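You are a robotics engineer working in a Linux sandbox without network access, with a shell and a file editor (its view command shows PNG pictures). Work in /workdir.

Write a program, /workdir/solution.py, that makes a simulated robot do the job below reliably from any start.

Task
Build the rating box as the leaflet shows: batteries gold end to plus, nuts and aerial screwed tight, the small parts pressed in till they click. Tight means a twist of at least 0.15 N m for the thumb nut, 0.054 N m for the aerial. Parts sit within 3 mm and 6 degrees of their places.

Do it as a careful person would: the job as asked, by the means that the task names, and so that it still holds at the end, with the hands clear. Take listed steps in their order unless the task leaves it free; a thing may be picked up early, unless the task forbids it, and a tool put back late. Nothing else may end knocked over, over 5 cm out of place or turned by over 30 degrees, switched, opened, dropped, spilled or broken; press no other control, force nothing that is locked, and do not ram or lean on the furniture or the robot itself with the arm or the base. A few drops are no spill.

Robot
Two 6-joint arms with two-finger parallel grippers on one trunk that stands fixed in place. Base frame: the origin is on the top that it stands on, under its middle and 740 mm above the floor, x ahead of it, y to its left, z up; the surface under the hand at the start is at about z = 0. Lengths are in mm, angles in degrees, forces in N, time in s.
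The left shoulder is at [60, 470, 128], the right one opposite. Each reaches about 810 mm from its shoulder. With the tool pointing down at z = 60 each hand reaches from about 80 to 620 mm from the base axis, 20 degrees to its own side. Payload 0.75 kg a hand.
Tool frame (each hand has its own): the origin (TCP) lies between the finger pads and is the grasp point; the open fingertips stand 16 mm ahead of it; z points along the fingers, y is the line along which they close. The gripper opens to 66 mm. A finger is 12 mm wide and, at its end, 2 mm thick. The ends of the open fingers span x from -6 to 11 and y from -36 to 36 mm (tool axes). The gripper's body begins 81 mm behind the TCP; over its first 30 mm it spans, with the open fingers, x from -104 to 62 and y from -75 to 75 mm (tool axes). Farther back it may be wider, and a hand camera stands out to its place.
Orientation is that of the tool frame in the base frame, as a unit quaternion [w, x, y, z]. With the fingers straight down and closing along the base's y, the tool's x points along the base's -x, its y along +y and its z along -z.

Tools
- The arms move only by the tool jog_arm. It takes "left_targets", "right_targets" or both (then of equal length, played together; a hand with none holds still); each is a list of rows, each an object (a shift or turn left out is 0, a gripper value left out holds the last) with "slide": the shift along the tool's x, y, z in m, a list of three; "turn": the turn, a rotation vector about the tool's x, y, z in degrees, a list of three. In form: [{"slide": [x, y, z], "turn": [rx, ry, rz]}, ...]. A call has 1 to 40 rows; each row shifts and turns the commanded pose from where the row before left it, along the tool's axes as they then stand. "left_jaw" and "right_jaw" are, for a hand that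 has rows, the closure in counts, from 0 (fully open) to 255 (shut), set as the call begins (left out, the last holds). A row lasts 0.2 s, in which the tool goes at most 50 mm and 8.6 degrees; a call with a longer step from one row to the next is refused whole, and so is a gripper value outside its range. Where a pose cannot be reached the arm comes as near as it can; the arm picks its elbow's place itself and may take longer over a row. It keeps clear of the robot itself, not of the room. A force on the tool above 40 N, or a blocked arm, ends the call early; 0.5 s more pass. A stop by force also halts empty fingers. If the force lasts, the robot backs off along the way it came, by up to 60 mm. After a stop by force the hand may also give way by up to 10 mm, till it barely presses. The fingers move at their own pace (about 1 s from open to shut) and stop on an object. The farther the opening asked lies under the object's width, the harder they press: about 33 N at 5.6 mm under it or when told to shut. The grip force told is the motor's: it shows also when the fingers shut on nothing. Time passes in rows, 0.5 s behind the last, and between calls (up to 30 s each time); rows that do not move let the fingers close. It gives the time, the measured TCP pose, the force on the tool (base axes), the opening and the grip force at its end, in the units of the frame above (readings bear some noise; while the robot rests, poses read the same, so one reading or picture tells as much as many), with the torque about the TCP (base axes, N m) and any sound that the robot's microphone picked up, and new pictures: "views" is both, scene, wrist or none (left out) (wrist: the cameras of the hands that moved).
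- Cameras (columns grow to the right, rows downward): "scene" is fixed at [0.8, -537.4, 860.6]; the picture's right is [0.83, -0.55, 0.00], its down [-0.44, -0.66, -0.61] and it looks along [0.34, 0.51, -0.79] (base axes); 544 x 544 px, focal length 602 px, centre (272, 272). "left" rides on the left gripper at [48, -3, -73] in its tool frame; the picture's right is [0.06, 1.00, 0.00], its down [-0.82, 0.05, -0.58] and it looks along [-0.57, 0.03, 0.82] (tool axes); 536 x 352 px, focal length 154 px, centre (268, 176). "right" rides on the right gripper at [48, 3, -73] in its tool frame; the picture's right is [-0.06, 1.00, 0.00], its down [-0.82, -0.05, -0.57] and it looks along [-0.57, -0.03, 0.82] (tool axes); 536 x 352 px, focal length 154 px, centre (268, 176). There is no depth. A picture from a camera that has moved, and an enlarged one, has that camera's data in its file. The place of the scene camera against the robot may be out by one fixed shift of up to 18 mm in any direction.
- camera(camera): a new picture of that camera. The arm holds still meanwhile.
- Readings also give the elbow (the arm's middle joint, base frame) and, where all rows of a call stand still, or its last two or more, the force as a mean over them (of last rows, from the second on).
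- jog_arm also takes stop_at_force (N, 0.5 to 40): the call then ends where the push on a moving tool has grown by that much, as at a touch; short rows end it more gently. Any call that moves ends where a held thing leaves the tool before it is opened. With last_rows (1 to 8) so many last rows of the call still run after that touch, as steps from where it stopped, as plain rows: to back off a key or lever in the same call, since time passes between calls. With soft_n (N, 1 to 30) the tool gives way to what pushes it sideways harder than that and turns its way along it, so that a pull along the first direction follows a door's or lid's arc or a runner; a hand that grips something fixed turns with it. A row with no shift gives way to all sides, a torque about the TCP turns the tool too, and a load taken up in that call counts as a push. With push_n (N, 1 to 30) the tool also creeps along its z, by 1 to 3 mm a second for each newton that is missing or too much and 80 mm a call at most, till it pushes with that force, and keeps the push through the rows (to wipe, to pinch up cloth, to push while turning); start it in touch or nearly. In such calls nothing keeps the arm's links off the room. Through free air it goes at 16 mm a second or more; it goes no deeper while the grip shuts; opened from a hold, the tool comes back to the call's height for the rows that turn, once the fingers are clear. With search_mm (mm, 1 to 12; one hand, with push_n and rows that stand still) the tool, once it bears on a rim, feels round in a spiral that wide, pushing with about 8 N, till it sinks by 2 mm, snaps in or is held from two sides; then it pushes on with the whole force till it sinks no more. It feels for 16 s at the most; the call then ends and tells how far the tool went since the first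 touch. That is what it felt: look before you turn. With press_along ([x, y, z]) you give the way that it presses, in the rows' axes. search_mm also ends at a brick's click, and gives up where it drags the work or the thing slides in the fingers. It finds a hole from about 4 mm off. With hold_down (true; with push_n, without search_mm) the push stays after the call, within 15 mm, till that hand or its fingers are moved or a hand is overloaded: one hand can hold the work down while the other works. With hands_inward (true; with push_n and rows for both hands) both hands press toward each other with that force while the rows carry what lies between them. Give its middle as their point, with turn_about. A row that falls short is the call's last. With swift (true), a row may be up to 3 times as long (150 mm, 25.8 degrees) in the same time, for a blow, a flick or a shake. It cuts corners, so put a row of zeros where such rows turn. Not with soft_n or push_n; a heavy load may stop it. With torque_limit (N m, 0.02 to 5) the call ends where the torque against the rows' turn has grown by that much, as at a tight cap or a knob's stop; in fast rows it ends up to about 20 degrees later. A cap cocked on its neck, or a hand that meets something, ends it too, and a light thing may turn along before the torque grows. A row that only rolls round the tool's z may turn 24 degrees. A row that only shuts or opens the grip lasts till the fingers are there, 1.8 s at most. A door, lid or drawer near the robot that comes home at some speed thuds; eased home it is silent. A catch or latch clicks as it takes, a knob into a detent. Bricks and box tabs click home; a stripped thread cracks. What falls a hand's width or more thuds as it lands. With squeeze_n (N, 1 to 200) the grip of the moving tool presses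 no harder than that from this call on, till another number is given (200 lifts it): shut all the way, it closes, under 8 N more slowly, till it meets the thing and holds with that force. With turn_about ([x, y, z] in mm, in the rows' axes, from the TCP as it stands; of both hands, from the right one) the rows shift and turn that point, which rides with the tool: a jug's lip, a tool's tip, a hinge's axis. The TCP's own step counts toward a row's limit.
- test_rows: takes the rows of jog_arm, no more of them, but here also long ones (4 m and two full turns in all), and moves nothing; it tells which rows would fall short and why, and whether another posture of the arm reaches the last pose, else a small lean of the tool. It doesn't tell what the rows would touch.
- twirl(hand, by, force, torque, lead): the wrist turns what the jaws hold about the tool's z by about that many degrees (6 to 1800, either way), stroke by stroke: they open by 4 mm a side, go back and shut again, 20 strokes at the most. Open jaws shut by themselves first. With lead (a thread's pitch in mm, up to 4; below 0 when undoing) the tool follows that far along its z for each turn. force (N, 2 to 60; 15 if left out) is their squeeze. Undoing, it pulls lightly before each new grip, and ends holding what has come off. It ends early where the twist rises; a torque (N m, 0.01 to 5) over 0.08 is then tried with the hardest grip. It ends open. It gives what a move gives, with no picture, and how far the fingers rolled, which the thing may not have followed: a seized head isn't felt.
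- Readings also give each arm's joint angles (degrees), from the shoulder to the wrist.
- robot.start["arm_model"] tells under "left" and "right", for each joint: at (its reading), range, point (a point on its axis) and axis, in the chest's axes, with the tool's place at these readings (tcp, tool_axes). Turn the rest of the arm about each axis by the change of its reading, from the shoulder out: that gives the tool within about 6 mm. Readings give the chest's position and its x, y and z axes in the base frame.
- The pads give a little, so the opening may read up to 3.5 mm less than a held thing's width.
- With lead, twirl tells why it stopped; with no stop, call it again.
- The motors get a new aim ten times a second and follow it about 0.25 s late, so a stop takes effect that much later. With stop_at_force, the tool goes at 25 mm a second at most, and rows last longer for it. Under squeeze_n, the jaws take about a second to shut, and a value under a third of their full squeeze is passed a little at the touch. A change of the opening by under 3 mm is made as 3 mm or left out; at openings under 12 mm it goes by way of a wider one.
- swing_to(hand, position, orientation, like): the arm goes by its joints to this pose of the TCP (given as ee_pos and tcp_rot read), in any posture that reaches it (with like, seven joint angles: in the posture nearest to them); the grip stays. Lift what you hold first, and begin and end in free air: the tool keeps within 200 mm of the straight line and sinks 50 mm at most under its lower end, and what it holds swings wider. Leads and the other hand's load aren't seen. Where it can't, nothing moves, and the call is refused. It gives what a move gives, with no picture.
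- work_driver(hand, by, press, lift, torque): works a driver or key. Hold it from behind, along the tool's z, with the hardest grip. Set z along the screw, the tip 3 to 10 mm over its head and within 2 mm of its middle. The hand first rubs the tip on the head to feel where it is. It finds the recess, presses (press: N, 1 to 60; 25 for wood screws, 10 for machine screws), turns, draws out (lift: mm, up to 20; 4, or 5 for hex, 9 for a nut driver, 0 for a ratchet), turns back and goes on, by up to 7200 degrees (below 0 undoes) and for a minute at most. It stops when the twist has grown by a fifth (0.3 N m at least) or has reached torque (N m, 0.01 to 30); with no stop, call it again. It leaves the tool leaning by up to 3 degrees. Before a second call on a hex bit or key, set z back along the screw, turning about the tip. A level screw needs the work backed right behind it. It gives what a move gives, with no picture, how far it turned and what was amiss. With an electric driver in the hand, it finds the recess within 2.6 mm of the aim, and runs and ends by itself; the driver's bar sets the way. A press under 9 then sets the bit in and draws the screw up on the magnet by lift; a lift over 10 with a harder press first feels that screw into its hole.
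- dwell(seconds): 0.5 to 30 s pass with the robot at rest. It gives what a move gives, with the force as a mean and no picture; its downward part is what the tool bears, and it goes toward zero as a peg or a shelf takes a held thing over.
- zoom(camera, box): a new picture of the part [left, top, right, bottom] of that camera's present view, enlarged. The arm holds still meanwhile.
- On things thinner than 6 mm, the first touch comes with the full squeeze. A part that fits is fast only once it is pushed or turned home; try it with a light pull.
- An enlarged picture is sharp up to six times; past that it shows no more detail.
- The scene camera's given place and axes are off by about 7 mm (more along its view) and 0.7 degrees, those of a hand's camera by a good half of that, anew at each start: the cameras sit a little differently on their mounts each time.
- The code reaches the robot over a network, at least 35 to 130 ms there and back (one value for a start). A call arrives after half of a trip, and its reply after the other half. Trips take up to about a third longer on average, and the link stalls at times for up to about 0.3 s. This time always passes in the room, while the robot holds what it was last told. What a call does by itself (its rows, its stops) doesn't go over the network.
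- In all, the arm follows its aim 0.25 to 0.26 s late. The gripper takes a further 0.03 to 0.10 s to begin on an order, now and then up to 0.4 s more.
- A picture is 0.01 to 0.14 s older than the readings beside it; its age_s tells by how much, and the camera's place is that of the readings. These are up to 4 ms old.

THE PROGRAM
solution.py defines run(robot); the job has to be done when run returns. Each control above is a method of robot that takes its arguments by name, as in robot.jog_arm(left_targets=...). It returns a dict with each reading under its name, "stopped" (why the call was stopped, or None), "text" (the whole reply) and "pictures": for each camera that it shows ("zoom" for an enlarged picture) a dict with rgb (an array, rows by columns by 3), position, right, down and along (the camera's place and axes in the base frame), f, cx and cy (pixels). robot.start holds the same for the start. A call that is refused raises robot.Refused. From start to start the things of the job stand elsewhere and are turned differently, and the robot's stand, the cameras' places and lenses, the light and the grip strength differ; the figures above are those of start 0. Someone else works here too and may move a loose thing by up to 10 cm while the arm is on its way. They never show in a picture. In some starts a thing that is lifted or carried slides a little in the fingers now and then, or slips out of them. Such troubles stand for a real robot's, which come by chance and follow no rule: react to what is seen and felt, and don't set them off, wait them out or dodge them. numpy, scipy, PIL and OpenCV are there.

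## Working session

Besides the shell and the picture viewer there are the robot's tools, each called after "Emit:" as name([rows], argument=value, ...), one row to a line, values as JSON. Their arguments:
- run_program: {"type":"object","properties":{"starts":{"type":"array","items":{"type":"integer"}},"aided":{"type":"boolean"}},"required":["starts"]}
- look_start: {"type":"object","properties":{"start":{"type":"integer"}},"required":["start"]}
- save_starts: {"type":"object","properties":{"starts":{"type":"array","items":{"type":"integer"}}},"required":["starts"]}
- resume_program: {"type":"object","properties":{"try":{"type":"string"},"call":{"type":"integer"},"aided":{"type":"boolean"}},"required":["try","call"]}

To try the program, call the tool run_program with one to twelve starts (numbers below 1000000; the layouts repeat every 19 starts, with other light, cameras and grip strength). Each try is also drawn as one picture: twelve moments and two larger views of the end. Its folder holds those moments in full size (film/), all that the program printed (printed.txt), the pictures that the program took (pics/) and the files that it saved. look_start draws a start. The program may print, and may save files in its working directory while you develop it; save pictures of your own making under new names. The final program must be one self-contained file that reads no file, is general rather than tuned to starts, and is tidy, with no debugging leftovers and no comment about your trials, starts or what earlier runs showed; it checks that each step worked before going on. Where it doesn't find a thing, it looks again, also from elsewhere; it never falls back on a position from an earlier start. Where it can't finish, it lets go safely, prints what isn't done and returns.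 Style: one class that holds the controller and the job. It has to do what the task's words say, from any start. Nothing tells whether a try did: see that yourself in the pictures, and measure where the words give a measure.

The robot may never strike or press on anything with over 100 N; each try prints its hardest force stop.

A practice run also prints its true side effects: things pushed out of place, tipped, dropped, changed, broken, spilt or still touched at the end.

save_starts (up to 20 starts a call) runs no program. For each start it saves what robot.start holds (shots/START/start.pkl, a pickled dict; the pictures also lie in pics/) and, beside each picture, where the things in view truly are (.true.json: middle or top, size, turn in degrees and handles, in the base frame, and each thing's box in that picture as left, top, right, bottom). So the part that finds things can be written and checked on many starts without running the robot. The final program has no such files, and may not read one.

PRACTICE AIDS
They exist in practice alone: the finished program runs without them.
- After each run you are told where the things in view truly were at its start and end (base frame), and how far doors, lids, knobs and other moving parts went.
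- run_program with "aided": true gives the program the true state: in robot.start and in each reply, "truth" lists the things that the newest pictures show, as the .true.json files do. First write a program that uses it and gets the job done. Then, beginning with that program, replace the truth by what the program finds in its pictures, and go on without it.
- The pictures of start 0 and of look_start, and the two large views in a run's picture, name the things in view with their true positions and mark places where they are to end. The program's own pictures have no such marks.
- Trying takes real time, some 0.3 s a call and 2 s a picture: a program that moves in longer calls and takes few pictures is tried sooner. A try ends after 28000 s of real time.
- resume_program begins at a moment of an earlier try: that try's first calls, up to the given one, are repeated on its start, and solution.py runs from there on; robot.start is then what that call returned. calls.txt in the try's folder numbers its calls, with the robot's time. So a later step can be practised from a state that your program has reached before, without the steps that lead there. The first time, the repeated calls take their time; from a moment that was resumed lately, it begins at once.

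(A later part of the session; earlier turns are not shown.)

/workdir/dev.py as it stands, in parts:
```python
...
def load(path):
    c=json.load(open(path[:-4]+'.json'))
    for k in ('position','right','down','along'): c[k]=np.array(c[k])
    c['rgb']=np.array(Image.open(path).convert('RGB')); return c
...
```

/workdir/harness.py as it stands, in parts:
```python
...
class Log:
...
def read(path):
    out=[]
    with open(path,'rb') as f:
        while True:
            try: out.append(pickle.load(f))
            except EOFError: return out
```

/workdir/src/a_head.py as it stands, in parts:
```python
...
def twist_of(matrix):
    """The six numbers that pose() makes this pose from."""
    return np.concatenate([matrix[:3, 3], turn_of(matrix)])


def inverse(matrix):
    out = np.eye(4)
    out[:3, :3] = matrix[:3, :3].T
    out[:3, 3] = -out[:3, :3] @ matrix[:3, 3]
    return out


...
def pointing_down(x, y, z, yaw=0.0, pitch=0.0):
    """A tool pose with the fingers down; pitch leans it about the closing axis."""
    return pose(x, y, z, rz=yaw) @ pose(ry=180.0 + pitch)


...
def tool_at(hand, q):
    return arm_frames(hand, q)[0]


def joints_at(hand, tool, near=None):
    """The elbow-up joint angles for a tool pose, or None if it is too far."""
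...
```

```bash
cd /workdir; cat harness.py; cat mont.py; cat dev.py; cat fit0.py; cat geo0.py; cat solution.py
```

```text
"""dev only: logs every call"""
import pickle, time, numpy as np
np.set_printoptions(precision=2,suppress=True,linewidth=170)
class Log:
    def __init__(s,robot,path='calls.pkl'):
        s._r=robot; s.Refused=robot.Refused; s.start=robot.start; s.n=0; s.f=open(path,'wb'); s.t=0
        pickle.dump(('start',{},{k:v for k,v in robot.start.items() if k!='pictures'}),s.f)
    def __getattr__(s,name):
        def call(**k):
            s.n+=1; t=time.time(); r=getattr(s._r,name)(**k); s.t+=time.time()-t
            pickle.dump((name,k,{a:({c:{e:f for e,f in d.items() if e!='rgb'} for c,d in b.items()} if a=='pictures' else b) for a,b in r.items()}),s.f); s.f.flush()
            return r
        return call
def read(path):
    out=[]
    with open(path,'rb') as f:
        while True:
            try: out.append(pickle.load(f))
            except EOFError: return out
import sys
from PIL import Image
def mont(files,out,cols=3,scale=1.0):
    ims=[Image.open(f).convert('RGB') for f in files]
    ims=[i.resize((int(i.width*scale),int(i.height*scale)),Image.LANCZOS) for i in ims]
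    w=max(i.width for i in ims);h=max(i.height for i in ims)
    rows=(len(ims)+cols-1)//cols
    W=Image.new('RGB',(w*cols,h*rows))
    for k,i in enumerate(ims): W.paste(i,(w*(k%cols),h*(k//cols)))
    W.save(out)
if __name__=='__main__':
    mont(sys.argv[3:],'v/a.png',int(sys.argv[1]),float(sys.argv[2]))
from kin import *
import cv2, glob
from PIL import Image
def load(path):
    c=json.load(open(path[:-4]+'.json'))
    for k in ('position','right','down','along'): c[k]=np.array(c[k])
    c['rgb']=np.array(Image.open(path).convert('RGB')); return c
def projn(c,P):
    d=P-c['position']; z=d@c['along']
    return np.stack([c['cx']+c['f']*(d@c['right'])/z, c['cy']+c['f']*(d@c['down'])/z],-1)
def back(c,uv,z):
    d=c['along']+c['right']*(uv[0]-c['cx'])/c['f']+c['down']*(uv[1]-c['cy'])/c['f']
    return c['position']+d*(z-c['position'][2])/d[2]
from dev import *
def T(R=np.eye(3),p=(0,0,0)):
    M=np.eye(4);M[:3,:3]=R;M[:3,3]=p;return M
def inv(M): return T(M[:3,:3].T,-M[:3,:3].T@M[:3,3])
def tf(M,P): return P@M[:3,:3].T+M[:3,3]
def camT(c):
    U,_,V=np.linalg.svd(np.array([c['right'],c['down'],c['along']]).T); return T(U@V,c['position'])
def pix(c,X): return X[...,:2]/X[...,2:]*c['f']+[c['cx']-.5,c['cy']-.5]
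def box(x0,x1,y0,y1,z0,z1,e='tbv'): return ('box',np.array([x0,y0,z0],float),np.array([x1,y1,z1],float),e)
def cyl(x,y,r,z0,z1,e='tbv'): return ('cyl',np.array([x,y,z0],float),np.array([r,r,z1],float),e)
def outline(model,eye,N=None,step=3.):
    """points, tangents, ids"""
    P=[];D=[];I=[];Ns=[]
    def seg(a,b,k):
        a=np.array(a,float);b=np.array(b,float);L=np.linalg.norm(b-a)
        n=N[len(Ns)] if N else max(2,min(40,int(L/step))); Ns.append(n)
        t=(np.arange(n)+.5)/n; P.append(a+t[:,None]*(b-a));D.append(np.tile((b-a)/max(L,1e-9),(n,1)));I.append(np.full(n,k))
    for k,(kind,a,b,e) in enumerate(model):
        if kind=='box':
            c=[(a[0],a[1]),(b[0],a[1]),(b[0],b[1]),(a[0],b[1])]
            for i in range(4):
                if 't' in e: seg((*c[i],b[2]),(*c[(i+1)%4],b[2]),k)
                if 'b' in e: seg((*c[i],a[2]),(*c[(i+1)%4],a[2]),k)
                if 'v' in e: seg((*c[i],a[2]),(*c[i],b[2]),k)
        else:
            r=b[0]; n=N[len(Ns)] if N else int(np.clip(2*np.pi*r/step*2,12,48)); Ns.append(n); t=(np.arange(n)+.5)*2*np.pi/n
            u=np.c_[np.cos(t),np.sin(t),0*t]; w=np.c_[-np.sin(t),np.cos(t),0*t]
            for f,z in (('t',b[2]),('b',a[2])):
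                if f in e: P.append(u*r+[a[0],a[1],z]);D.append(w);I.append(np.full(n,k))
            if 'n' in e:
                d=eye[:2]-a[:2];t=np.arctan2(d[1],d[0])+np.linspace(-1.6,1.6,n);P.append(np.c_[np.cos(t),np.sin(t),0*t]*r+[a[0],a[1],b[2]]);D.append(np.c_[-np.sin(t),np.cos(t),0*t]);I.append(np.full(n,k))
            if 'v' in e:
                d=eye[:2]-a[:2];L=np.linalg.norm(d);an=np.arctan2(d[1],d[0]);h=np.arccos(min(1,r/L))
                for s in (-1,1):
                    q=a[:2]+r*np.array([np.cos(an+s*h),np.sin(an+s*h)]); seg((*q,a[2]),(*q,b[2]),k)
    return np.vstack(P),np.vstack(D),np.concatenate(I),Ns
def hidden(model,P,eye,m=-0.05):
    d=eye-P; d=np.where(np.abs(d)<1e-9,1e-9,d); H=np.zeros(len(P),bool)
    for kind,a,b,e in model:
        if b[2]-a[2]<1e-6: continue
        if kind=='box':
            t0=(a-m-P)/d;t1=(b+m-P)/d; lo=np.minimum(t0,t1).max(1);hi=np.maximum(t0,t1).min(1)
        else:
            t0=(a[2]-m-P[:,2])/d[:,2];t1=(b[2]+m-P[:,2])/d[:,2]
            o=P[:,:2]-a[:2];A=(d[:,:2]**2).sum(1);Bq=(o*d[:,:2]).sum(1);Cq=(o**2).sum(1)-(b[0]+m)**2
            disc=Bq*Bq-A*Cq; s=np.sqrt(np.maximum(disc,0))
            lo=np.maximum(np.minimum(t0,t1),(-Bq-s)/A);hi=np.where(disc>0,np.minimum(np.maximum(t0,t1),(-Bq+s)/A),-1)
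        H|=(hi>np.maximum(lo,0))&(lo<1)
    return H
def feat(c):
    if 'F' not in c: c['F']=cv2.GaussianBlur(np.sqrt(c['rgb'].astype(np.float32)+4),(0,0),0.7)
    return c['F']
def edges(c,uv,n,L):
    """gradient profile along the normal"""
    s=np.arange(-L-1,L+1.01,0.5); F=feat(c); t=n[:,::-1]*[1,-1]; pr=0
    for o in (-1.5,0,1.5):
        q=(uv[:,None]+s[None,:,None]*n[:,None]+o*t[:,None]).astype(np.float32)
        pr=pr+cv2.remap(F,q[...,0],q[...,1],cv2.INTER_LINEAR,borderMode=cv2.BORDER_REPLICATE)/3
    g=np.linalg.norm(pr[:,2:]-pr[:,:-2],axis=2); return s[1:-1],g
def match(c,model,M,L,mask=None,step=3.):
    """M: object in camera frame"""
    eye=inv(M)[:3,3]; P,D,I,Ns=outline(model,eye,step=step); X=tf(M,P)
    ok=(X[:,2]>15)&~hidden(model,P,eye); X[:,2]=np.maximum(X[:,2],1)
    uv=pix(c,X); h,w=c['rgb'].shape[:2]
    ok&=(uv[:,0]>3)&(uv[:,0]<w-4)&(uv[:,1]>3)&(uv[:,1]<h-4)
    if mask is not None: ok&=~mask[np.clip(uv[:,1],0,h-1).astype(int),np.clip(uv[:,0],0,w-1).astype(int)]
    idx=np.flatnonzero(ok)
    if len(idx)==0: return None
    t=pix(c,tf(M,P[idx]+.01*D[idx]))-uv[idx]; t/=np.linalg.norm(t,axis=1)[:,None]+1e-12; n=t[:,::-1]*[1,-1]
    s,g=edges(c,uv[idx],n,L)
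    pk=(g[:,1:-1]>=g[:,:-2])&(g[:,1:-1]>g[:,2:])
    sc=np.where(pk,np.sqrt(g[:,1:-1])*np.exp(-.5*(s[1:-1]/(0.8*L))**2),0); j=sc.argmax(1)+1; r=np.arange(len(j))
    a,b,cc=g[r,j-1],g[r,j],g[r,j+1]; off=s[j]+.25*(a-cc)/np.minimum(a-2*b+cc,-1e-6)
    w=np.where(sc.max(1)>0,np.clip((b-.2)/.6,0,1),0)
    return dict(idx=idx,P=P[idx],n=n,uv=uv[idx]+np.clip(off,-L,L)[:,None]*n,w=w,I=I[idx],Ns=Ns,eye=eye)
def bump(M,x): return M@T(rv(x[3:]),x[:3])
def fit(c,items,C,Ls=(12,8,5,3,2,2),mask=None,sig=(30,30,30,6,6,6)):
    """items: [(model, world pose)], C camera pose; refines C"""
    x=np.zeros(6)
    for L in Ls:
        ms=[(match(c,m,inv(bump(C,x))@W,L,mask),W) for m,W in items]; ms=[a for a in ms if a[0]]
        if not ms: return C,0,0
        P=np.vstack([tf(W,a['P']) for a,W in ms]);n,uv,w0=[np.concatenate([a[k] for a,W in ms]) for k in('n','uv','w')]
        f=lambda x:((pix(c,tf(inv(bump(C,x)),P))-uv)*n).sum(1)
        for it in range(4):
            r=f(x);J=np.array([(f(x+e*1e-3)-r)/1e-3 for e in np.eye(6)]).T
            sc=max(.5,L/4); w=w0/(1+(r/sc)**2)/sc**2; Pr=np.diag(1/np.array(sig,float)**2)
            x=x-np.linalg.solve(J.T@(w[:,None]*J)+Pr,J.T@(w*r)+Pr@x)
    r=f(x); return bump(C,x),np.mean((np.abs(r)<1)&(w0>0)),len(r)
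def draw(c,items,C,k=2,mask=None):
    im=cv2.resize(c['rgb'],None,fx=k,fy=k,interpolation=cv2.INTER_CUBIC); im=(255*(im/255)**.7).astype(np.uint8)
    for m,W in items:
        M=inv(C)@W; eye=inv(M)[:3,3]; P,D,I,_=outline(m,eye,step=1); X=tf(M,P); ok=(X[:,2]>15)&~hidden(m,P,eye)
        for u,v in (pix(c,X[ok])+.5)*k:
            if 0<=u<im.shape[1] and 0<=v<im.shape[0]: im[int(v),int(u)]=(255,0,255); 
    return im
def show(ims,cols=2,out='v/a.png'):
    h=max(i.shape[0] for i in ims);w=max(i.shape[1] for i in ims); W=np.zeros((h*((len(ims)+cols-1)//cols),w*cols,3),np.uint8)
    for k,i in enumerate(ims): W[h*(k//cols):h*(k//cols)+i.shape[0],w*(k%cols):w*(k%cols)+i.shape[1]]=i
    Image.fromarray(W).save(out)
def place(x,y,yaw,z=0): return T(rv([0,0,yaw]),[x,y,z])
from fit0 import *
G=dict(cz=8,cl=172,cw=36,bx0=142,bx1=163,by=24,bz=12,sx=152,sr=3,sz=65,px0=16,px1=104,py=14,pr=4,pz=18,nr=2.2,nz=25,
 m1=-136,p1=-81,m2=-72,p2=-17,tw=6,tt=1.5,tz=26,q1=-87,q2=-23,qy=-16.5,qs=4.5,fz=10,fy=10,
 hl=167,hw=28,hz=45,hr=3.6,b0=-74.5,db=35,br=10.4,hy=4,lx=98,lr=4.8,ax=122,ar=2.5,az=53,kx=-114,kr=3,kz=55,la0=-92,la1=83,ly0=-24.5,ly1=-13,
 u_sr=10,u_z1=10,u_r=13.5,u_z2=19,u_cr=11,u_z3=23,
 n_sr=7,n_z1=7,n_r=10.8,n_z2=18,n_h=3.2,
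 z_sr=4.5,z_z1=6,z_r=9,z_z2=15,z_d=1.5,
 k_r=10.5,k_z=17,k_d=8.3,k_z2=18,
 l_r=8,l_z0=1,l_z1=14,l_sr=4.5,l_z2=20,
 r_x=13,r_y=11,r_z0=6,r_z1=8,r_cx=12,r_cy=9.5,r_z2=16,
 o_x=52,o_y=21,o_t=2,o_hr=2.8,o_s0=-31,o_s1=-7,o_sy=5.5,o_sz=8,o_c=6,o_cs=5.5,o_cz=4,o_r=30,o_ro=6.5,o_ri=4.5,o_wi=2)
G.update({'cz': 8, 'cw': 36, 'bx0': 141, 'bx1': 164, 'by': 24.6, 'bz': 12.0, 'sx': 152, 'sr': 2.9, 'sz': 64.2, 'pz': 19.4, 'nr': 2, 'nz': 25.0, 'm1': -135.4, 'p1': -80.7, 'm2': -71.4, 'p2': -16.6, 'tw': 6.2, 'tt': 1.5, 'tz': 25, 'qy': -16, 'qs': 4.3,  'hz': 44, 'hr': 3.4, 'b0': -74, 'br': 10.3, 'lr': 4.6, 'kx': -113.3, 'kr': 2.9, 'kz': 54.5, 'la0': -91.5, 'la1': 83.5, 'ly0': -24.0, 'ly1': -13.4, 'u_sr': 9.5, 'u_z1': 11, 'u_r': 13.4, 'u_z2': 19, 'u_cr': 10.5, 'u_z3': 23.3, 'n_sr': 7.4, 'n_z1': 7.0, 'n_r': 10.8, 'n_z2': 18, 'n_h': 3, 'z_sr': 3.2, 'z_z1': 5.5, 'z_r': 8.9, 'z_z2': 15, 'z_d': 1.7, 'k_r': 10.4, 'k_z': 17.3, 'k_d': 8.1, 'k_z2': 18.2, 'l_r': 8., 'l_z0': 3, 'l_z1': 14, 'l_sr': 4.2, 'l_z2': 18.5, 'r_x': 13, 'r_y': 11, 'r_z0': 6, 'r_z1': 8, 'r_cx': 12.3, 'r_cy': 10.0, 'r_z2': 16, 'o_x': 52, 'o_y': 21, 'o_t': 2, 'o_hr': 2.6, 'o_s0': -27, 'o_s1': -5, 'o_sy': 5.4, 'o_sz': 8, 'o_c': 8, 'o_cs': 5.5, 'o_cz': 3.5, 'o_r': 28, 'o_ro': 6.2, 'o_ri': 3.8, 'o_wi': 1.9,'ht':2.5})
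def models(g):
    globals().update(g)
    ch=[box(-cl,cl,-cw,cw,0,cz,'tv'),box(bx0,bx1,-by,by,cz,bz,'t'),box(-bx1,-bx0,-by,by,cz,bz,'t'),cyl(sx,0,sr,bz,sz,'tv'),cyl(-sx,0,sr,bz,sz,'tv')]
    ch+=[cyl(x,y,pr,cz,pz) for x in(px0,px1) for y in(-py,py)]+[cyl(px0,-py,nr,pz,nz,'v'),cyl(px1,py,nr,pz,nz,'v')]
    ch+=[box(x-tt,x+tt,-tw,tw,fz,tz,'t') for x in(m1,p1,m2,p2)]+[box(x-qs,x+qs,qy-qs,qy+qs,cz,cz,'t') for x in(q1,q2)]
    hd=[box(-hl,hl,-hw,hw,0,hz,'tv')]+[cyl(b0+db*i,hy,br,hz,hz,'n') for i in range(5)]+[cyl(s*sx,0,hr,hz,hz,'n') for s in(-1,1)]
    hd+=[cyl(lx,hy,lr,hz,hz,'n'),cyl(ax,hy,ar,hz,az,'v'),cyl(kx,hy,kr,hz,kz,'tv'),box(la0,la1,ly0,ly1,hz,hz,'t')]
    bu=[cyl(0,0,u_sr,0,u_z1,'v'),cyl(0,0,u_r,u_z1,u_z2),cyl(0,0,u_cr,u_z2,u_z3,'tv')]
    nu=[cyl(0,0,n_sr,0,n_z1,'v'),cyl(0,0,n_r,n_z1,n_z2),cyl(0,0,n_h,n_z2,n_z2,'t')]
    zz=[cyl(0,0,z_sr,0,z_z1,'v'),cyl(0,0,z_r,z_z1,z_z2),cyl(0,0,z_d,z_z2,z_z2,'t')]
    kn=[cyl(0,0,k_r,0,k_z,'tv'),cyl(0,0,k_d,k_z2,k_z2,'t')]
    le=[cyl(0,0,l_r,l_z0,l_z1),cyl(0,0,l_sr,l_z1,l_z2,'tv')]
    ra=[box(-r_x,r_x,-r_y,r_y,r_z0,r_z1),box(-r_cx,r_cx,-r_cy,r_cy,r_z1,r_z2)]
    bo=[box(-o_x,o_x,-o_y,o_y,0,o_t),cyl(-44,-14,o_hr,o_t,o_t,'t'),cyl(44,14,o_hr,o_t,o_t,'t'),box(o_s0,o_s1,-o_sy,o_sy,o_t,o_sz),box(o_s0+o_wi,o_s1-o_wi,-o_sy+o_wi,o_sy-o_wi,o_sz,o_sz,'t'),box(o_c-o_cs,o_c+o_cs,-o_cs,o_cs,o_t,o_cz,'t'),cyl(o_r,0,o_ro,o_t,o_sz),cyl(o_r,0,o_ri,o_sz,o_sz,'t')]
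    return dict(ch=ch,hd=hd,bu=bu,nu=nu,zz=zz,kn=kn,le=le,ra=ra,bo=bo)
S3=[('ch',315,88,-88,0),('hd',408,-7,-92,0),('bo',178,341,-75,18),('ra',266,311,0,0),('zz',258,-146,0,0),('nu',310,-130,0,0),('nu',160,122,0,0),('bu',140,-239,0,0),('bu',473,-240,0,0),('bu',385,-293,0,0),('bu',220,68,0,0),('bu',135,-46,0,0),('kn',133,-169,0,0),('le',149,61,0,0)]
def fmask(c):
    g=cv2.GaussianBlur(c['rgb'].astype(np.float32),(0,0),1)
    return None
def coarse(c,items,C,mask,R=30):
    g=feat(c); gx=cv2.Sobel(g,cv2.CV_32F,1,0)/8;gy=cv2.Sobel(g,cv2.CV_32F,0,1)/8
    best=(-1,)
    maps=[cv2.GaussianBlur(np.minimum(np.linalg.norm(gx*np.cos(a)+gy*np.sin(a),axis=2),1.5)*~mask,(0,0),1.5) for a in np.arange(8)*np.pi/8]
    maps=np.array([np.pad(m,R) for m in maps])
    for roll in range(-6,7,2):
        C2=bump(C,np.array([0,0,0,0,0,roll])); U=[];K=[]
        for m,W in items:
            M=inv(C2)@W;eye=inv(M)[:3,3];P,D,I,_=outline(m,eye);X=tf(M,P);ok=(X[:,2]>15)&~hidden(m,P,eye)
            uv=pix(c,X[ok]);t=pix(c,tf(M,P[ok]+.01*D[ok]))-uv; k=np.round((np.arctan2(t[:,1],t[:,0])+np.pi/2)/(np.pi/8)).astype(int)%8
            o=(uv[:,0]>100)&(uv[:,0]<436)&(uv[:,1]>0)&(uv[:,1]<350);U.append(uv[o].astype(int));K.append(k[o])
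        U=np.vstack(U);K=np.concatenate(K);S=np.zeros((2*R+1,2*R+1))
        for (u,v),k in zip(U,K): S+=maps[k,v:v+2*R+1,u:u+2*R+1]
        j=np.unravel_index(S.argmax(),S.shape)
        if S.max()/max(len(U),1)>best[0]: best=(S.max()/max(len(U),1),roll,j[1]-R,j[0]-R)
    _,roll,du,dv=best
    return bump(bump(C,np.array([0,0,0,0,0,roll])),np.array([0,0,0,np.degrees(dv/c['f']),-np.degrees(du/c['f']),0])*.85)
import sys; sys.path[:0]=['/workdir','/workdir/src']
from a_head import *
from harness import *
def run(robot):
    robot=Log(robot); h='left'; last=robot.start
    def meas():
        t=np.eye(4); t[:3,:3]=Rotation.from_quat(last[h+'_tcp_rot'],scalar_first=True).as_matrix(); t[:3,3]=last[h+'_ee_pos']
        return joints_at(h,t,np.delete(last[h+'_joint angles'],2))
    cmd=pointing_down(*last[h+'_ee_pos'])
    def send(qs):
        nonlocal cmd,last
        rows=[]
        for q in qs:
            t=tool_at(h,q); d=twist_of(inverse(cmd)@t); cmd=t; rows.append(dict(slide=list(d[:3]/1000),turn=list(d[3:])))
        last=robot.jog_arm(left_targets=rows)
    def far(T):
        q0=joints_at(h,cmd,meas()); q1=joints_at(h,T); n=int(np.abs(q1-q0).sum()/6)+3
        qs=[q0+(q1-q0)*(i+1)/n for i in range(n)]
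        for i in range(0,n,40): send(qs[i:i+40])
    robot.jog_arm(right_targets=[{'slide':[0.01,-0.04,-0.01]}]*5)
    rng=np.random.default_rng(1); D=[]
    for T in (pointing_down(300,60,110,-90),pointing_down(330,-10,110,90),pointing_down(200,150,80,0),pointing_down(400,400,80,-40),pointing_down(150,250,200,60),pointing_down(300,200,100,0,-25),pointing_down(300,100,250,-90,20)):
        far(T); q0=joints_at(h,T)
        for sg in (1,-1):
            send([q0-sg*a for a in (2,2,1.5,1,.5,0,0,0)]); D.append(('sag',sg,cmd,meas()))
    far(pointing_down(300,60,110,-90)); q0=joints_at(h,cmd)
    for i in range(30):
        q0=q0+0.1*np.array([1,1,-1,1,1,1])*(1 if i<20 else -2.5); send([q0]); D.append(('fine',0,cmd,meas()))
    pickle.dump(D,open('D.pkl','wb'))
```

```bash
cd /workdir; ls runs; ls runs/007_start3/pics | head -50; ls runs/008_start3/pics | wc -l; ls shots/3 shots/3/pics; cat shots/3/pics/*scene.true.json | head -c 1500
```

```text
002_start1
003_start3
004_start3
005_start3
006_start3
007_start3
008_start3
009_start3
010_start3
000_left.json
000_left.png
000_right.json
000_right.png
000_scene.json
000_scene.png
007_left.json
007_left.png
008_zoom.json
008_zoom.png
014_left.json
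014_left.png
015_zoom.json
015_zoom.png
021_left.json
021_left.png
022_zoom.json
022_zoom.png
028_left.json
028_left.png
029_zoom.json
029_zoom.png
035_left.json
035_left.png
036_zoom.json
036_zoom.png
042_left.json
042_left.png
043_zoom.json
043_zoom.png
049_left.json
049_left.png
050_zoom.json
050_zoom.png
055_left.json
055_left.png
056_zoom.json
056_zoom.png
062_left.json
062_left.png
063_zoom.json
063_zoom.png
069_left.json
069_left.png
070_zoom.json
070_zoom.png
078_right.json
078_right.png
079_zoom.json
079_zoom.png
70
shots/3:
pics
start.pkl

shots/3/pics:
000_left.json
000_left.png
000_left.true.json
000_right.json
000_right.png
000_right.true.json
000_scene.json
000_scene.png
000_scene.true.json
{"time_s": 0.0, "things": [{"name": "rating box chassis", "centre": [315.0, 88.0, 33.0], "size": [344.0, 72.0, 65.0], "yaw": -88.0, "tilt": 0, "foot_top_z": [0.0, 65.0], "box": [136, 203, 316, 243]}, {"name": "circuit board", "centre": [178.0, 341.0, 22.0], "size": [104.0, 42.0, 8.0], "yaw": -75.0, "tilt": 0, "foot_top_z": [18.0, 26.0], "box": [56, 269, 115, 302]}, {"name": "rating box hood", "centre": [408.0, -7.0, 28.0], "size": [334.0, 56.0, 55.0], "yaw": -92.0, "tilt": 0, "foot_top_z": [0.0, 55.0], "box": [188, 150, 364, 201]}, {"name": "battery", "centre": [430.0, 322.0, 15.0], "size": [50.0, 14.0, 14.0], "yaw": -77.0, "tilt": 10, "foot_top_z": [7.0, 23.0]}, {"name": "battery", "centre": [479.0, 334.0, 15.0], "size": [50.0, 14.0, 14.0], "yaw": -77.0, "tilt": 10, "foot_top_z": [7.0, 23.0]}, {"name": "radio module", "centre": [266.0, 311.0, 8.0], "size": [26.0, 22.0, 16.0], "yaw": 0.0, "tilt": 0, "foot_top_z": [0.0, 16.0], "box": [101, 234, 114, 248]}, {"name": "buzzer", "centre": [258.0, -146.0, 8.0], "size": [18.0, 18.0, 15.0], "yaw": -137.0, "tilt": 0, "foot_top_z":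 [0.0, 15.0], "box": [342, 253, 352, 263]}, {"name": "thumb nut", "centre": [310.0, -130.0, 9.0], "size": [22.0, 22.0, 18.0], "yaw": 48.0, "tilt": 0, "foot_top_z": [0.0, 18.0], "box": [334, 224, 346, 237]}, {"name": "thumb nut", "centre": [160.0, 122.0, 9.0], "size": [22.0, 22.0, 18.0], "yaw": 67.0, "tilt": 0, "foot_top_z": [0.0, 18.0], "box": [196, 296, 209, 308]}, {"name": "red push button", "centre": [140.
```

View /workdir/start0/pics/000_scene.png

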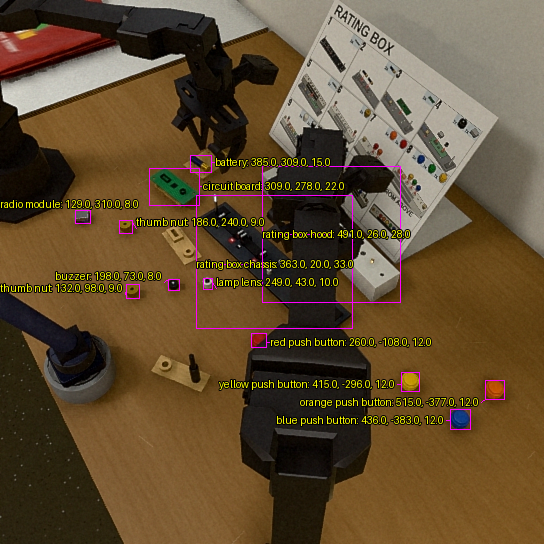

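```bash
cd /workdir; python3 mont.py 3 1 $(ls runs/007_start3/pics/*zoom.png | head -12)
```

```text
(no output)
```

View /workdir/v/a.png

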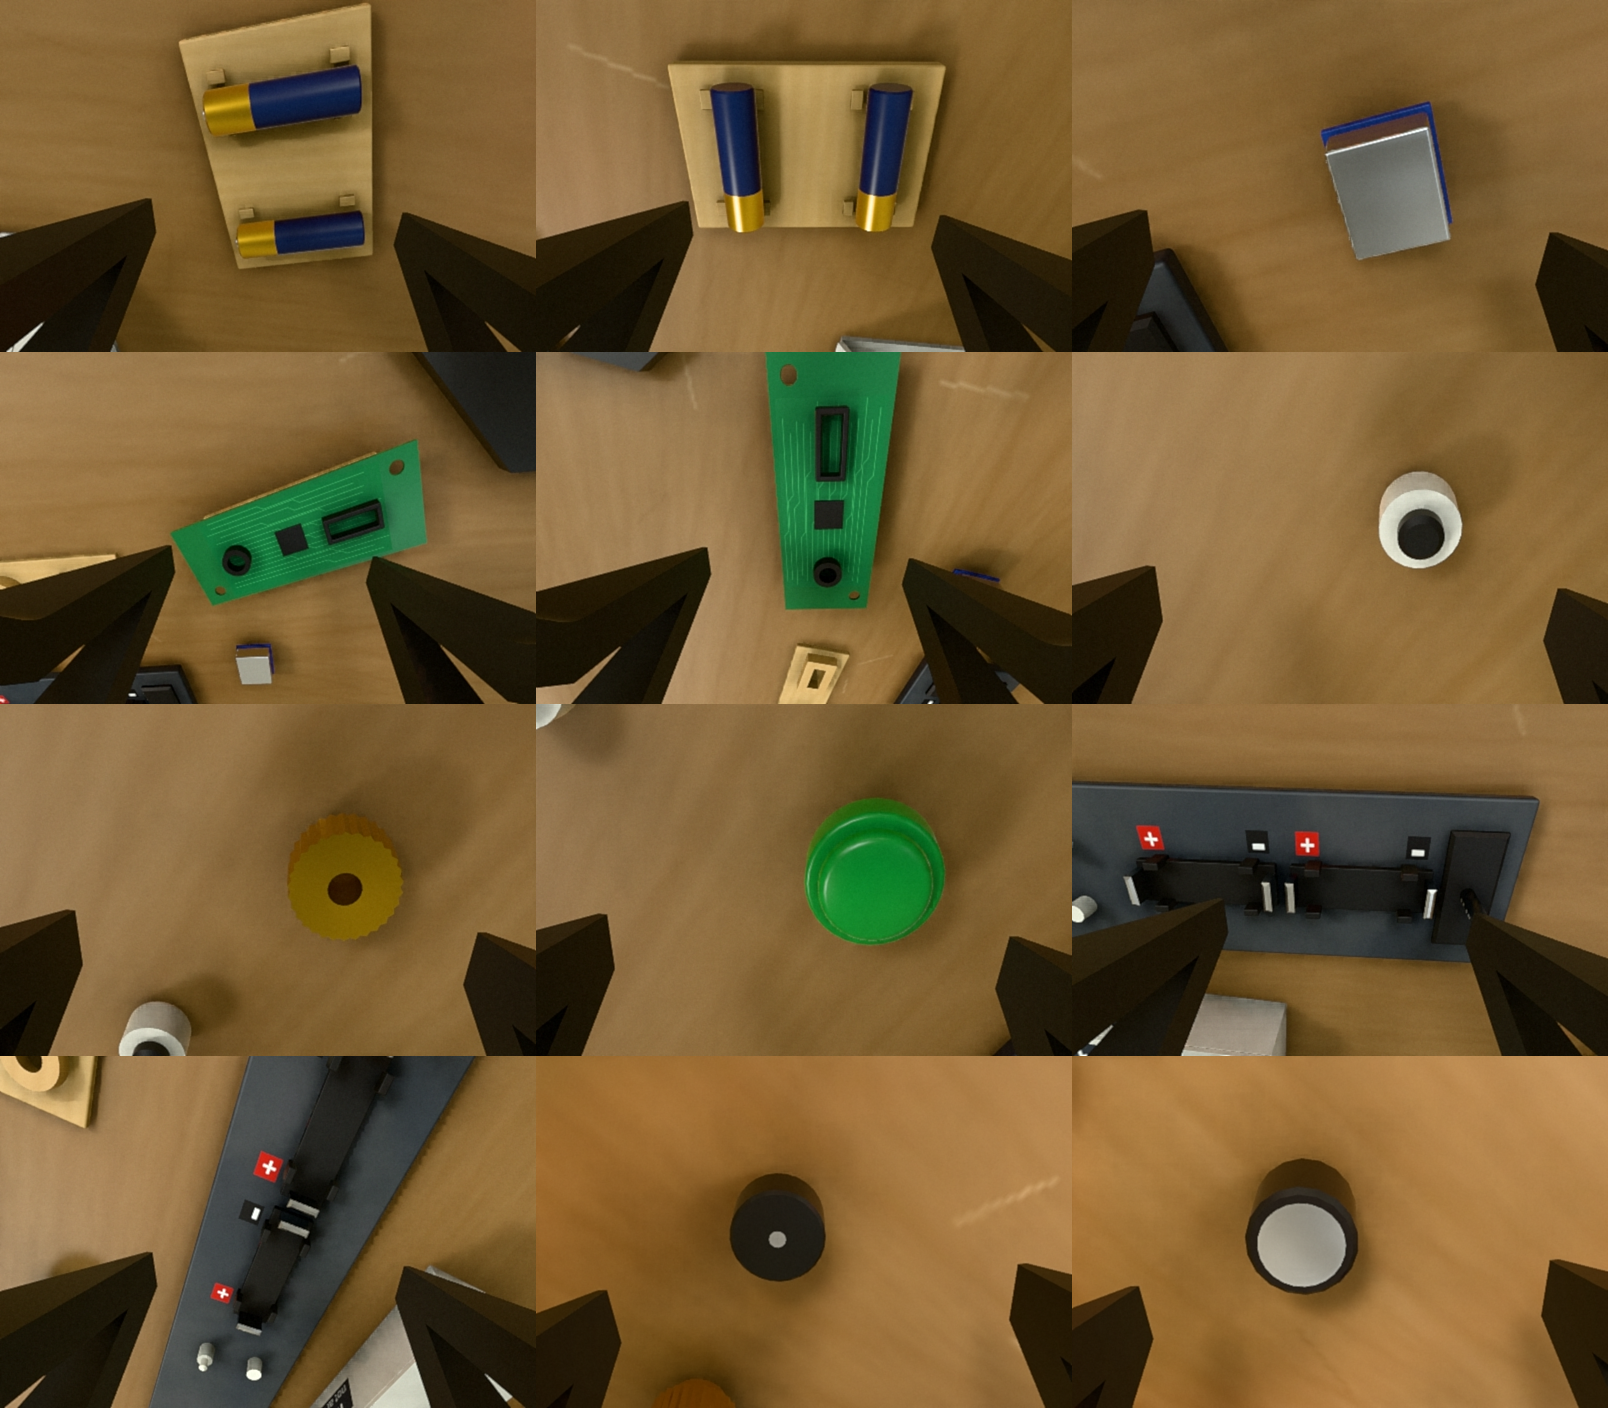

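```bash
cd /workdir; cat > t5.py <<'E'
import sys; sys.path[:0]=['/workdir','/workdir/src']
from a_head import *
from harness import *
D=pickle.load(open('runs/010_start3/D.pkl','rb'))
F=[d for d in D if d[0]=='fine']
for k,sg,cmd,q in F:
    qc=joints_at('left',cmd,q); print(qc-joints_at('left',F[0][2],q), q-F[0][3], twist_of(tool_at('left',q))[:3])
C=read('runs/010_start3/calls.pkl'); print(C[-1][2])
import json
s=pickle.load(open('shots/3/start.pkl','rb')); print({k:v for k,v in s['pictures']['left'].items() if k!='rgb'})
print([t for t in json.load(open('shots/3/pics/000_scene.true.json'))['things'] if 'lens' in t['name']])
E
python3 t5.py
```

```text
[0. 0. 0. 0. 0. 0.] [0. 0. 0. 0. 0. 0.] [286.1  64.5  92. ]
[ 0.1  0.1 -0.1  0.1  0.1  0.1] [-0.03 -0.02  0.07  0.22 -0.11 -0.08] [285.7  64.2  91.8]
[ 0.2  0.2 -0.2  0.2  0.2  0.2] [-0.03 -0.08  0.15  0.23 -0.13  0.16] [285.5  64.4  91.9]
[ 0.3  0.3 -0.3  0.3  0.3  0.3] [-0.04 -0.01  0.01  0.53  0.1   0.33] [284.6  64.1  92.1]
[ 0.4  0.4 -0.4  0.4  0.4  0.4] [ 0.02 -0.   -0.01  0.42  0.14  0.57] [284.5  64.1  92.1]
[ 0.5  0.5 -0.5  0.5  0.5  0.5] [ 0.05 -0.09  0.13  0.52  0.41  0.5 ] [283.2  65.2  92.2]
[ 0.6  0.6 -0.6  0.6  0.6  0.6] [ 0.07 -0.05  0.01  0.63  0.47  0.5 ] [282.9  64.6  92.5]
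[ 0.7  0.7 -0.7  0.7  0.7  0.7] [ 0.27 -0.17  0.17  0.5   0.34  0.72] [281.8  64.3  92.6]
[ 0.8  0.8 -0.8  0.8  0.8  0.8] [ 0.29 -0.11 -0.08  1.17  0.71  0.84] [279.6  63.2  93.5]
[ 0.9  0.9 -0.9  0.9  0.9  0.9] [ 0.29 -0.1  -0.12  1.17  0.74  1.  ] [279.6  63.1  93.6]
[ 1.  1. -1.  1.  1.  1.] [ 0.46 -0.13 -0.1   1.19  0.74  1.17] [278.3  62.5  93.7]
[ 1.1  1.1 -1.1  1.1  1.1  1.1] [ 0.59 -0.06 -0.14  1.2   0.71  1.29] [277.5  61.8  93.4]
[ 1.2  1.2 -1.2  1.2  1.2  1.2] [ 0.64 -0.13 -0.11  1.61  0.88  1.42] [275.6  61.5  93.9]
[ 1.3  1.3 -1.3  1.3  1.3  1.3] [ 0.67 -0.12 -0.24  1.58  0.88  1.46] [275.7  60.9  94.4]
[ 1.4  1.4 -1.4  1.4  1.4  1.4] [ 0.83 -0.07 -0.38  1.58  0.97  1.46] [274.7  60.   94.7]
[ 1.5  1.5 -1.5  1.5  1.5  1.5] [ 0.93 -0.02 -0.45  1.59  1.    1.56] [274.1  59.4  94.7]
[ 1.6  1.6 -1.6  1.6  1.6  1.6] [ 0.96  0.26 -0.78  1.87  1.54  1.69] [272.8  59.3  94.1]
[ 1.7  1.7 -1.7  1.7  1.7  1.7] [ 1.1   0.36 -0.85  1.88  1.52  1.68] [271.9  58.4  93.7]
[ 1.8  1.8 -1.8  1.8  1.8  1.8] [ 1.19  0.4  -1.    1.89  1.63  1.76] [271.4  57.8  94.1]
[ 1.9  1.9 -1.9  1.9  1.9  1.9] [ 1.4   0.45 -1.02  1.9   1.59  1.97] [269.9  56.8  93.8]
[ 1.65  1.65 -1.65  1.65  1.65  1.65] [ 1.38  0.38 -0.92  1.98  1.41  1.93] [269.9  56.6  93.8]
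[ 1.4  1.4 -1.4  1.4  1.4  1.4] [ 1.37  0.39 -0.94  1.98  1.42  1.92] [270.   56.6  93.8]
[ 1.15  1.15 -1.15  1.15  1.15  1.15] [ 1.21  0.42 -1.02  1.64  1.22  1.83] [272.7  56.8  93.9]
[ 0.9  0.9 -0.9  0.9  0.9  0.9] [ 0.96  0.45 -0.95  1.45  0.93  1.78] [275.4  57.5  93.2]
[ 0.65  0.65 -0.65  0.65  0.65  0.65] [ 0.75  0.37 -0.61  1.18  0.63  1.54] [277.5  59.2  92.1]
[ 0.4  0.4 -0.4  0.4  0.4  0.4] [ 0.48  0.37 -0.53  0.88  0.52  0.85] [280.3  60.7  91.7]
[ 0.15  0.15 -0.15  0.15  0.15  0.15] [ 0.18  0.19 -0.18  0.83  0.24  0.56] [282.3  62.5  91.4]
[-0.1 -0.1  0.1 -0.1 -0.1 -0.1] [-0.04 -0.26  0.3   0.44 -0.27  0.43] [284.9  64.2  92.6]
[-0.35 -0.35  0.35 -0.35 -0.35 -0.35] [-0.32 -0.23  0.25  0.31 -0.22  0.26] [287.3  65.5  92.6]
[-0.6 -0.6  0.6 -0.6 -0.6 -0.6] [-0.52 -0.74  0.8  -0.08 -0.75  0.15] [289.6  67.4  94. ]
{'stopped': None, 'text': "time_s: 120.0\nleft_ee_pos: [289.6, 67.4, 94.0]\nleft_tcp_rot: [-0.025, 0.708, 0.705, 0.008]\nleft_wrist_force: [2.1, -3.0, 0.0]\nleft_wrist_torque: [0.01, 0.0, 0.02]\nleft_opening: 66.0\nleft_grip_force: 0.1\nleft_joint angles: [60.3, 25.9, 0.0, 79.3, -0.1, 77.9, -30.0]\nleft_elbow: [150.8, 310.0, 371.9]\nright_ee_pos: [281.1, -321.4, 265.2]\nright_tcp_rot: [-0.004, -0.002, 1.0, -0.004]\nright_wrist_force: [-0.4, 0.0, -0.1]\nright_wrist_torque: [0.02, 0.02, 0.0]\nright_opening: 66.0\nright_grip_force: 0.0\nright_joint angles: [33.9, -16.8, 0.0, 100.6, -0.1, 96.9, 33.7]\nright_elbow: [34.9, -487.1, 431.9]\nleft joints allow a turn about the tool's z of: [140.0, -200.0]\nchest position: [0.2, 0.1, 128.0]\nchest axes: [[1.0, 0.0, 0.0], [0.0, 1.0, 0.0], [0.0, 0.0, 1.0]]", 'time_s': 120.0, 'left_ee_pos': [289.6, 67.4, 94.0], 'left_tcp_rot': [-0.025, 0.708, 0.705, 0.008], 'left_wrist_force': [2.1, -3.0, 0.0], 'left_wrist_torque': [0.01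, 0.0, 0.02], 'left_opening': 66.0, 'left_grip_force': 0.1, 'left_joint angles': [60.3, 25.9, 0.0, 79.3, -0.1, 77.9, -30.0], 'left_elbow': [150.8, 310.0, 371.9], 'right_ee_pos': [281.1, -321.4, 265.2], 'right_tcp_rot': [-0.004, -0.002, 1.0, -0.004], 'right_wrist_force': [-0.4, 0.0, -0.1], 'right_wrist_torque': [0.02, 0.02, 0.0], 'right_opening': 66.0, 'right_grip_force': 0.0, 'right_joint angles': [33.9, -16.8, 0.0, 100.6, -0.1, 96.9, 33.7], 'right_elbow': [34.9, -487.1, 431.9], "left joints allow a turn about the tool's z of": [140.0, -200.0], 'chest position': [0.2, 0.1, 128.0], 'chest axes': [[1.0, 0.0, 0.0], [0.0, 1.0, 0.0], [0.0, 0.0, 1.0]], 'pictures': {}}
{'position': array([246.2, 194.4, 347.7]), 'right': array([-0.05,  1.  ,  0.02]), 'down': array([0.82, 0.04, 0.57]), 'along': array([ 0.56,  0.04, -0.82]), 'f': 153.5, 'cx': 268.0, 'cy': 176.0, 'age_s': 0.024}
[{'name': 'lamp lens', 'centre': [149.0, 61.0, 10.0], 'size': [16.0, 16.0, 20.0], 'yaw': 150.0, 'tilt': 180, 'foot_top_z': [0.0, 20.0], 'box': [230, 305, 239, 314]}]
```

```bash
cd /workdir; cat > solution.py <<'E'
import sys; sys.path[:0]=['/workdir','/workdir/src']
from a_head import *
from harness import *
def run(robot):
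    robot=Log(robot); h='left'; last=robot.start
    def meas():
        t=np.eye(4); t[:3,:3]=Rotation.from_quat(last[h+'_tcp_rot'],scalar_first=True).as_matrix(); t[:3,3]=last[h+'_ee_pos']
        return t,np.delete(last[h+'_joint angles'],2)
    cmd=pointing_down(*last[h+'_ee_pos'])
    def send(ts):
        nonlocal cmd,last
        rows=[]
        for t in ts:
            d=twist_of(inverse(cmd)@t); cmd=t; rows.append(dict(slide=list(d[:3]/1000),turn=list(d[3:])))
        last=robot.jog_arm(left_targets=rows)
    def far(T):
        q0=joints_at(h,cmd,meas()[1]); q1=joints_at(h,T); n=int(np.abs(q1-q0).sum()/6)+3
        qs=[tool_at(h,q0+(q1-q0)*(i+1)/n) for i in range(n)]
        for i in range(0,n,40): send(qs[i:i+40])
    robot.jog_arm(right_targets=[{'slide':[0.01,-0.04,-0.01]}]*5)
    D=[]
    far(pointing_down(300,60,130,-90)); q0=joints_at(h,cmd)
    for j,st,n in ((3,.05,24),(4,.05,24),(0,.05,28),(1,-.08,28)):
        for i in range(n):
            q0=q0+st*np.eye(6)[j]; send([tool_at(h,q0)]); D.append((j,q0,*meas()))
    pickle.dump(D,open('D.pkl','wb'))
E
```

```text
(no output)
```

Emit:
run_program(starts=[3])

```text
start 3: the program ran to its end; ended at 92 s after 106 calls; force stops 0; side effects: none; picture: runs/011_start3/film.png
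truly, at the start (base frame, mm): rating box chassis middle [315.0, 88.0, 33.0], turned -88.0 degrees; circuit board middle [178.0, 341.0, 22.0], turned -75.0 degrees; rating box hood middle [408.0, -7.0, 28.0], turned -92.0 degrees; battery middle [430.0, 322.0, 15.0], turned -77.0 degrees; battery middle [479.0, 334.0, 15.0], turned -77.0 degrees; radio module middle [266.0, 311.0, 8.0], turned 0.0 degrees; buzzer middle [258.0, -146.0, 8.0], turned -137.0 degrees; thumb nut middle [310.0, -130.0, 9.0], turned 48.0 degrees; thumb nut middle [160.0, 122.0, 9.0], turned 67.0 degrees; red push button middle [140.0, -239.0, 12.0], turned -126.0 degrees; orange push button middle [473.0, -240.0, 12.0], turned 63.0 degrees; yellow push button middle [385.0, -293.0, 12.0], turned 105.0 degrees; green push button middle [220.0, 68.0, 12.0], turned -22.0 degrees; blue push button middle [135.0, -46.0, 12.0], turned 28.0 degrees; volume knob middle [133.0, -169.0, 9.0], turned -47.0 degrees; lamp lens middle [149.0, 61.0, 10.0], turned 150.0 degrees
truly, at the end (base frame, mm): rating box chassis middle [315.0, 88.0, 33.0], turned -88.0 degrees; circuit board middle [178.0, 341.0, 22.0], turned -75.0 degrees; rating box hood middle [408.0, -7.0, 28.0], turned -92.0 degrees; battery middle [430.0, 322.0, 15.0], turned -77.0 degrees; battery middle [479.0, 334.0, 15.0], turned -77.0 degrees; radio module middle [266.0, 311.0, 8.0], turned 0.0 degrees; buzzer middle [258.0, -146.0, 8.0], turned -137.0 degrees; thumb nut middle [310.0, -130.0, 9.0], turned 48.0 degrees; thumb nut middle [160.0, 122.0, 9.0], turned 67.0 degrees; red push button middle [140.0, -239.0, 12.0], turned -126.0 degrees; orange push button middle [473.0, -240.0, 12.0], turned 63.0 degrees; yellow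 push button middle [385.0, -293.0, 12.0], turned 105.0 degrees; green push button middle [220.0, 68.0, 12.0], turned -22.0 degrees; blue push button middle [135.0, -46.0, 12.0], turned 28.0 degrees; volume knob middle [133.0, -169.0, 9.0], turned -47.0 degrees; lamp lens middle [149.0, 61.0, 10.0], turned 150.0 degrees
```

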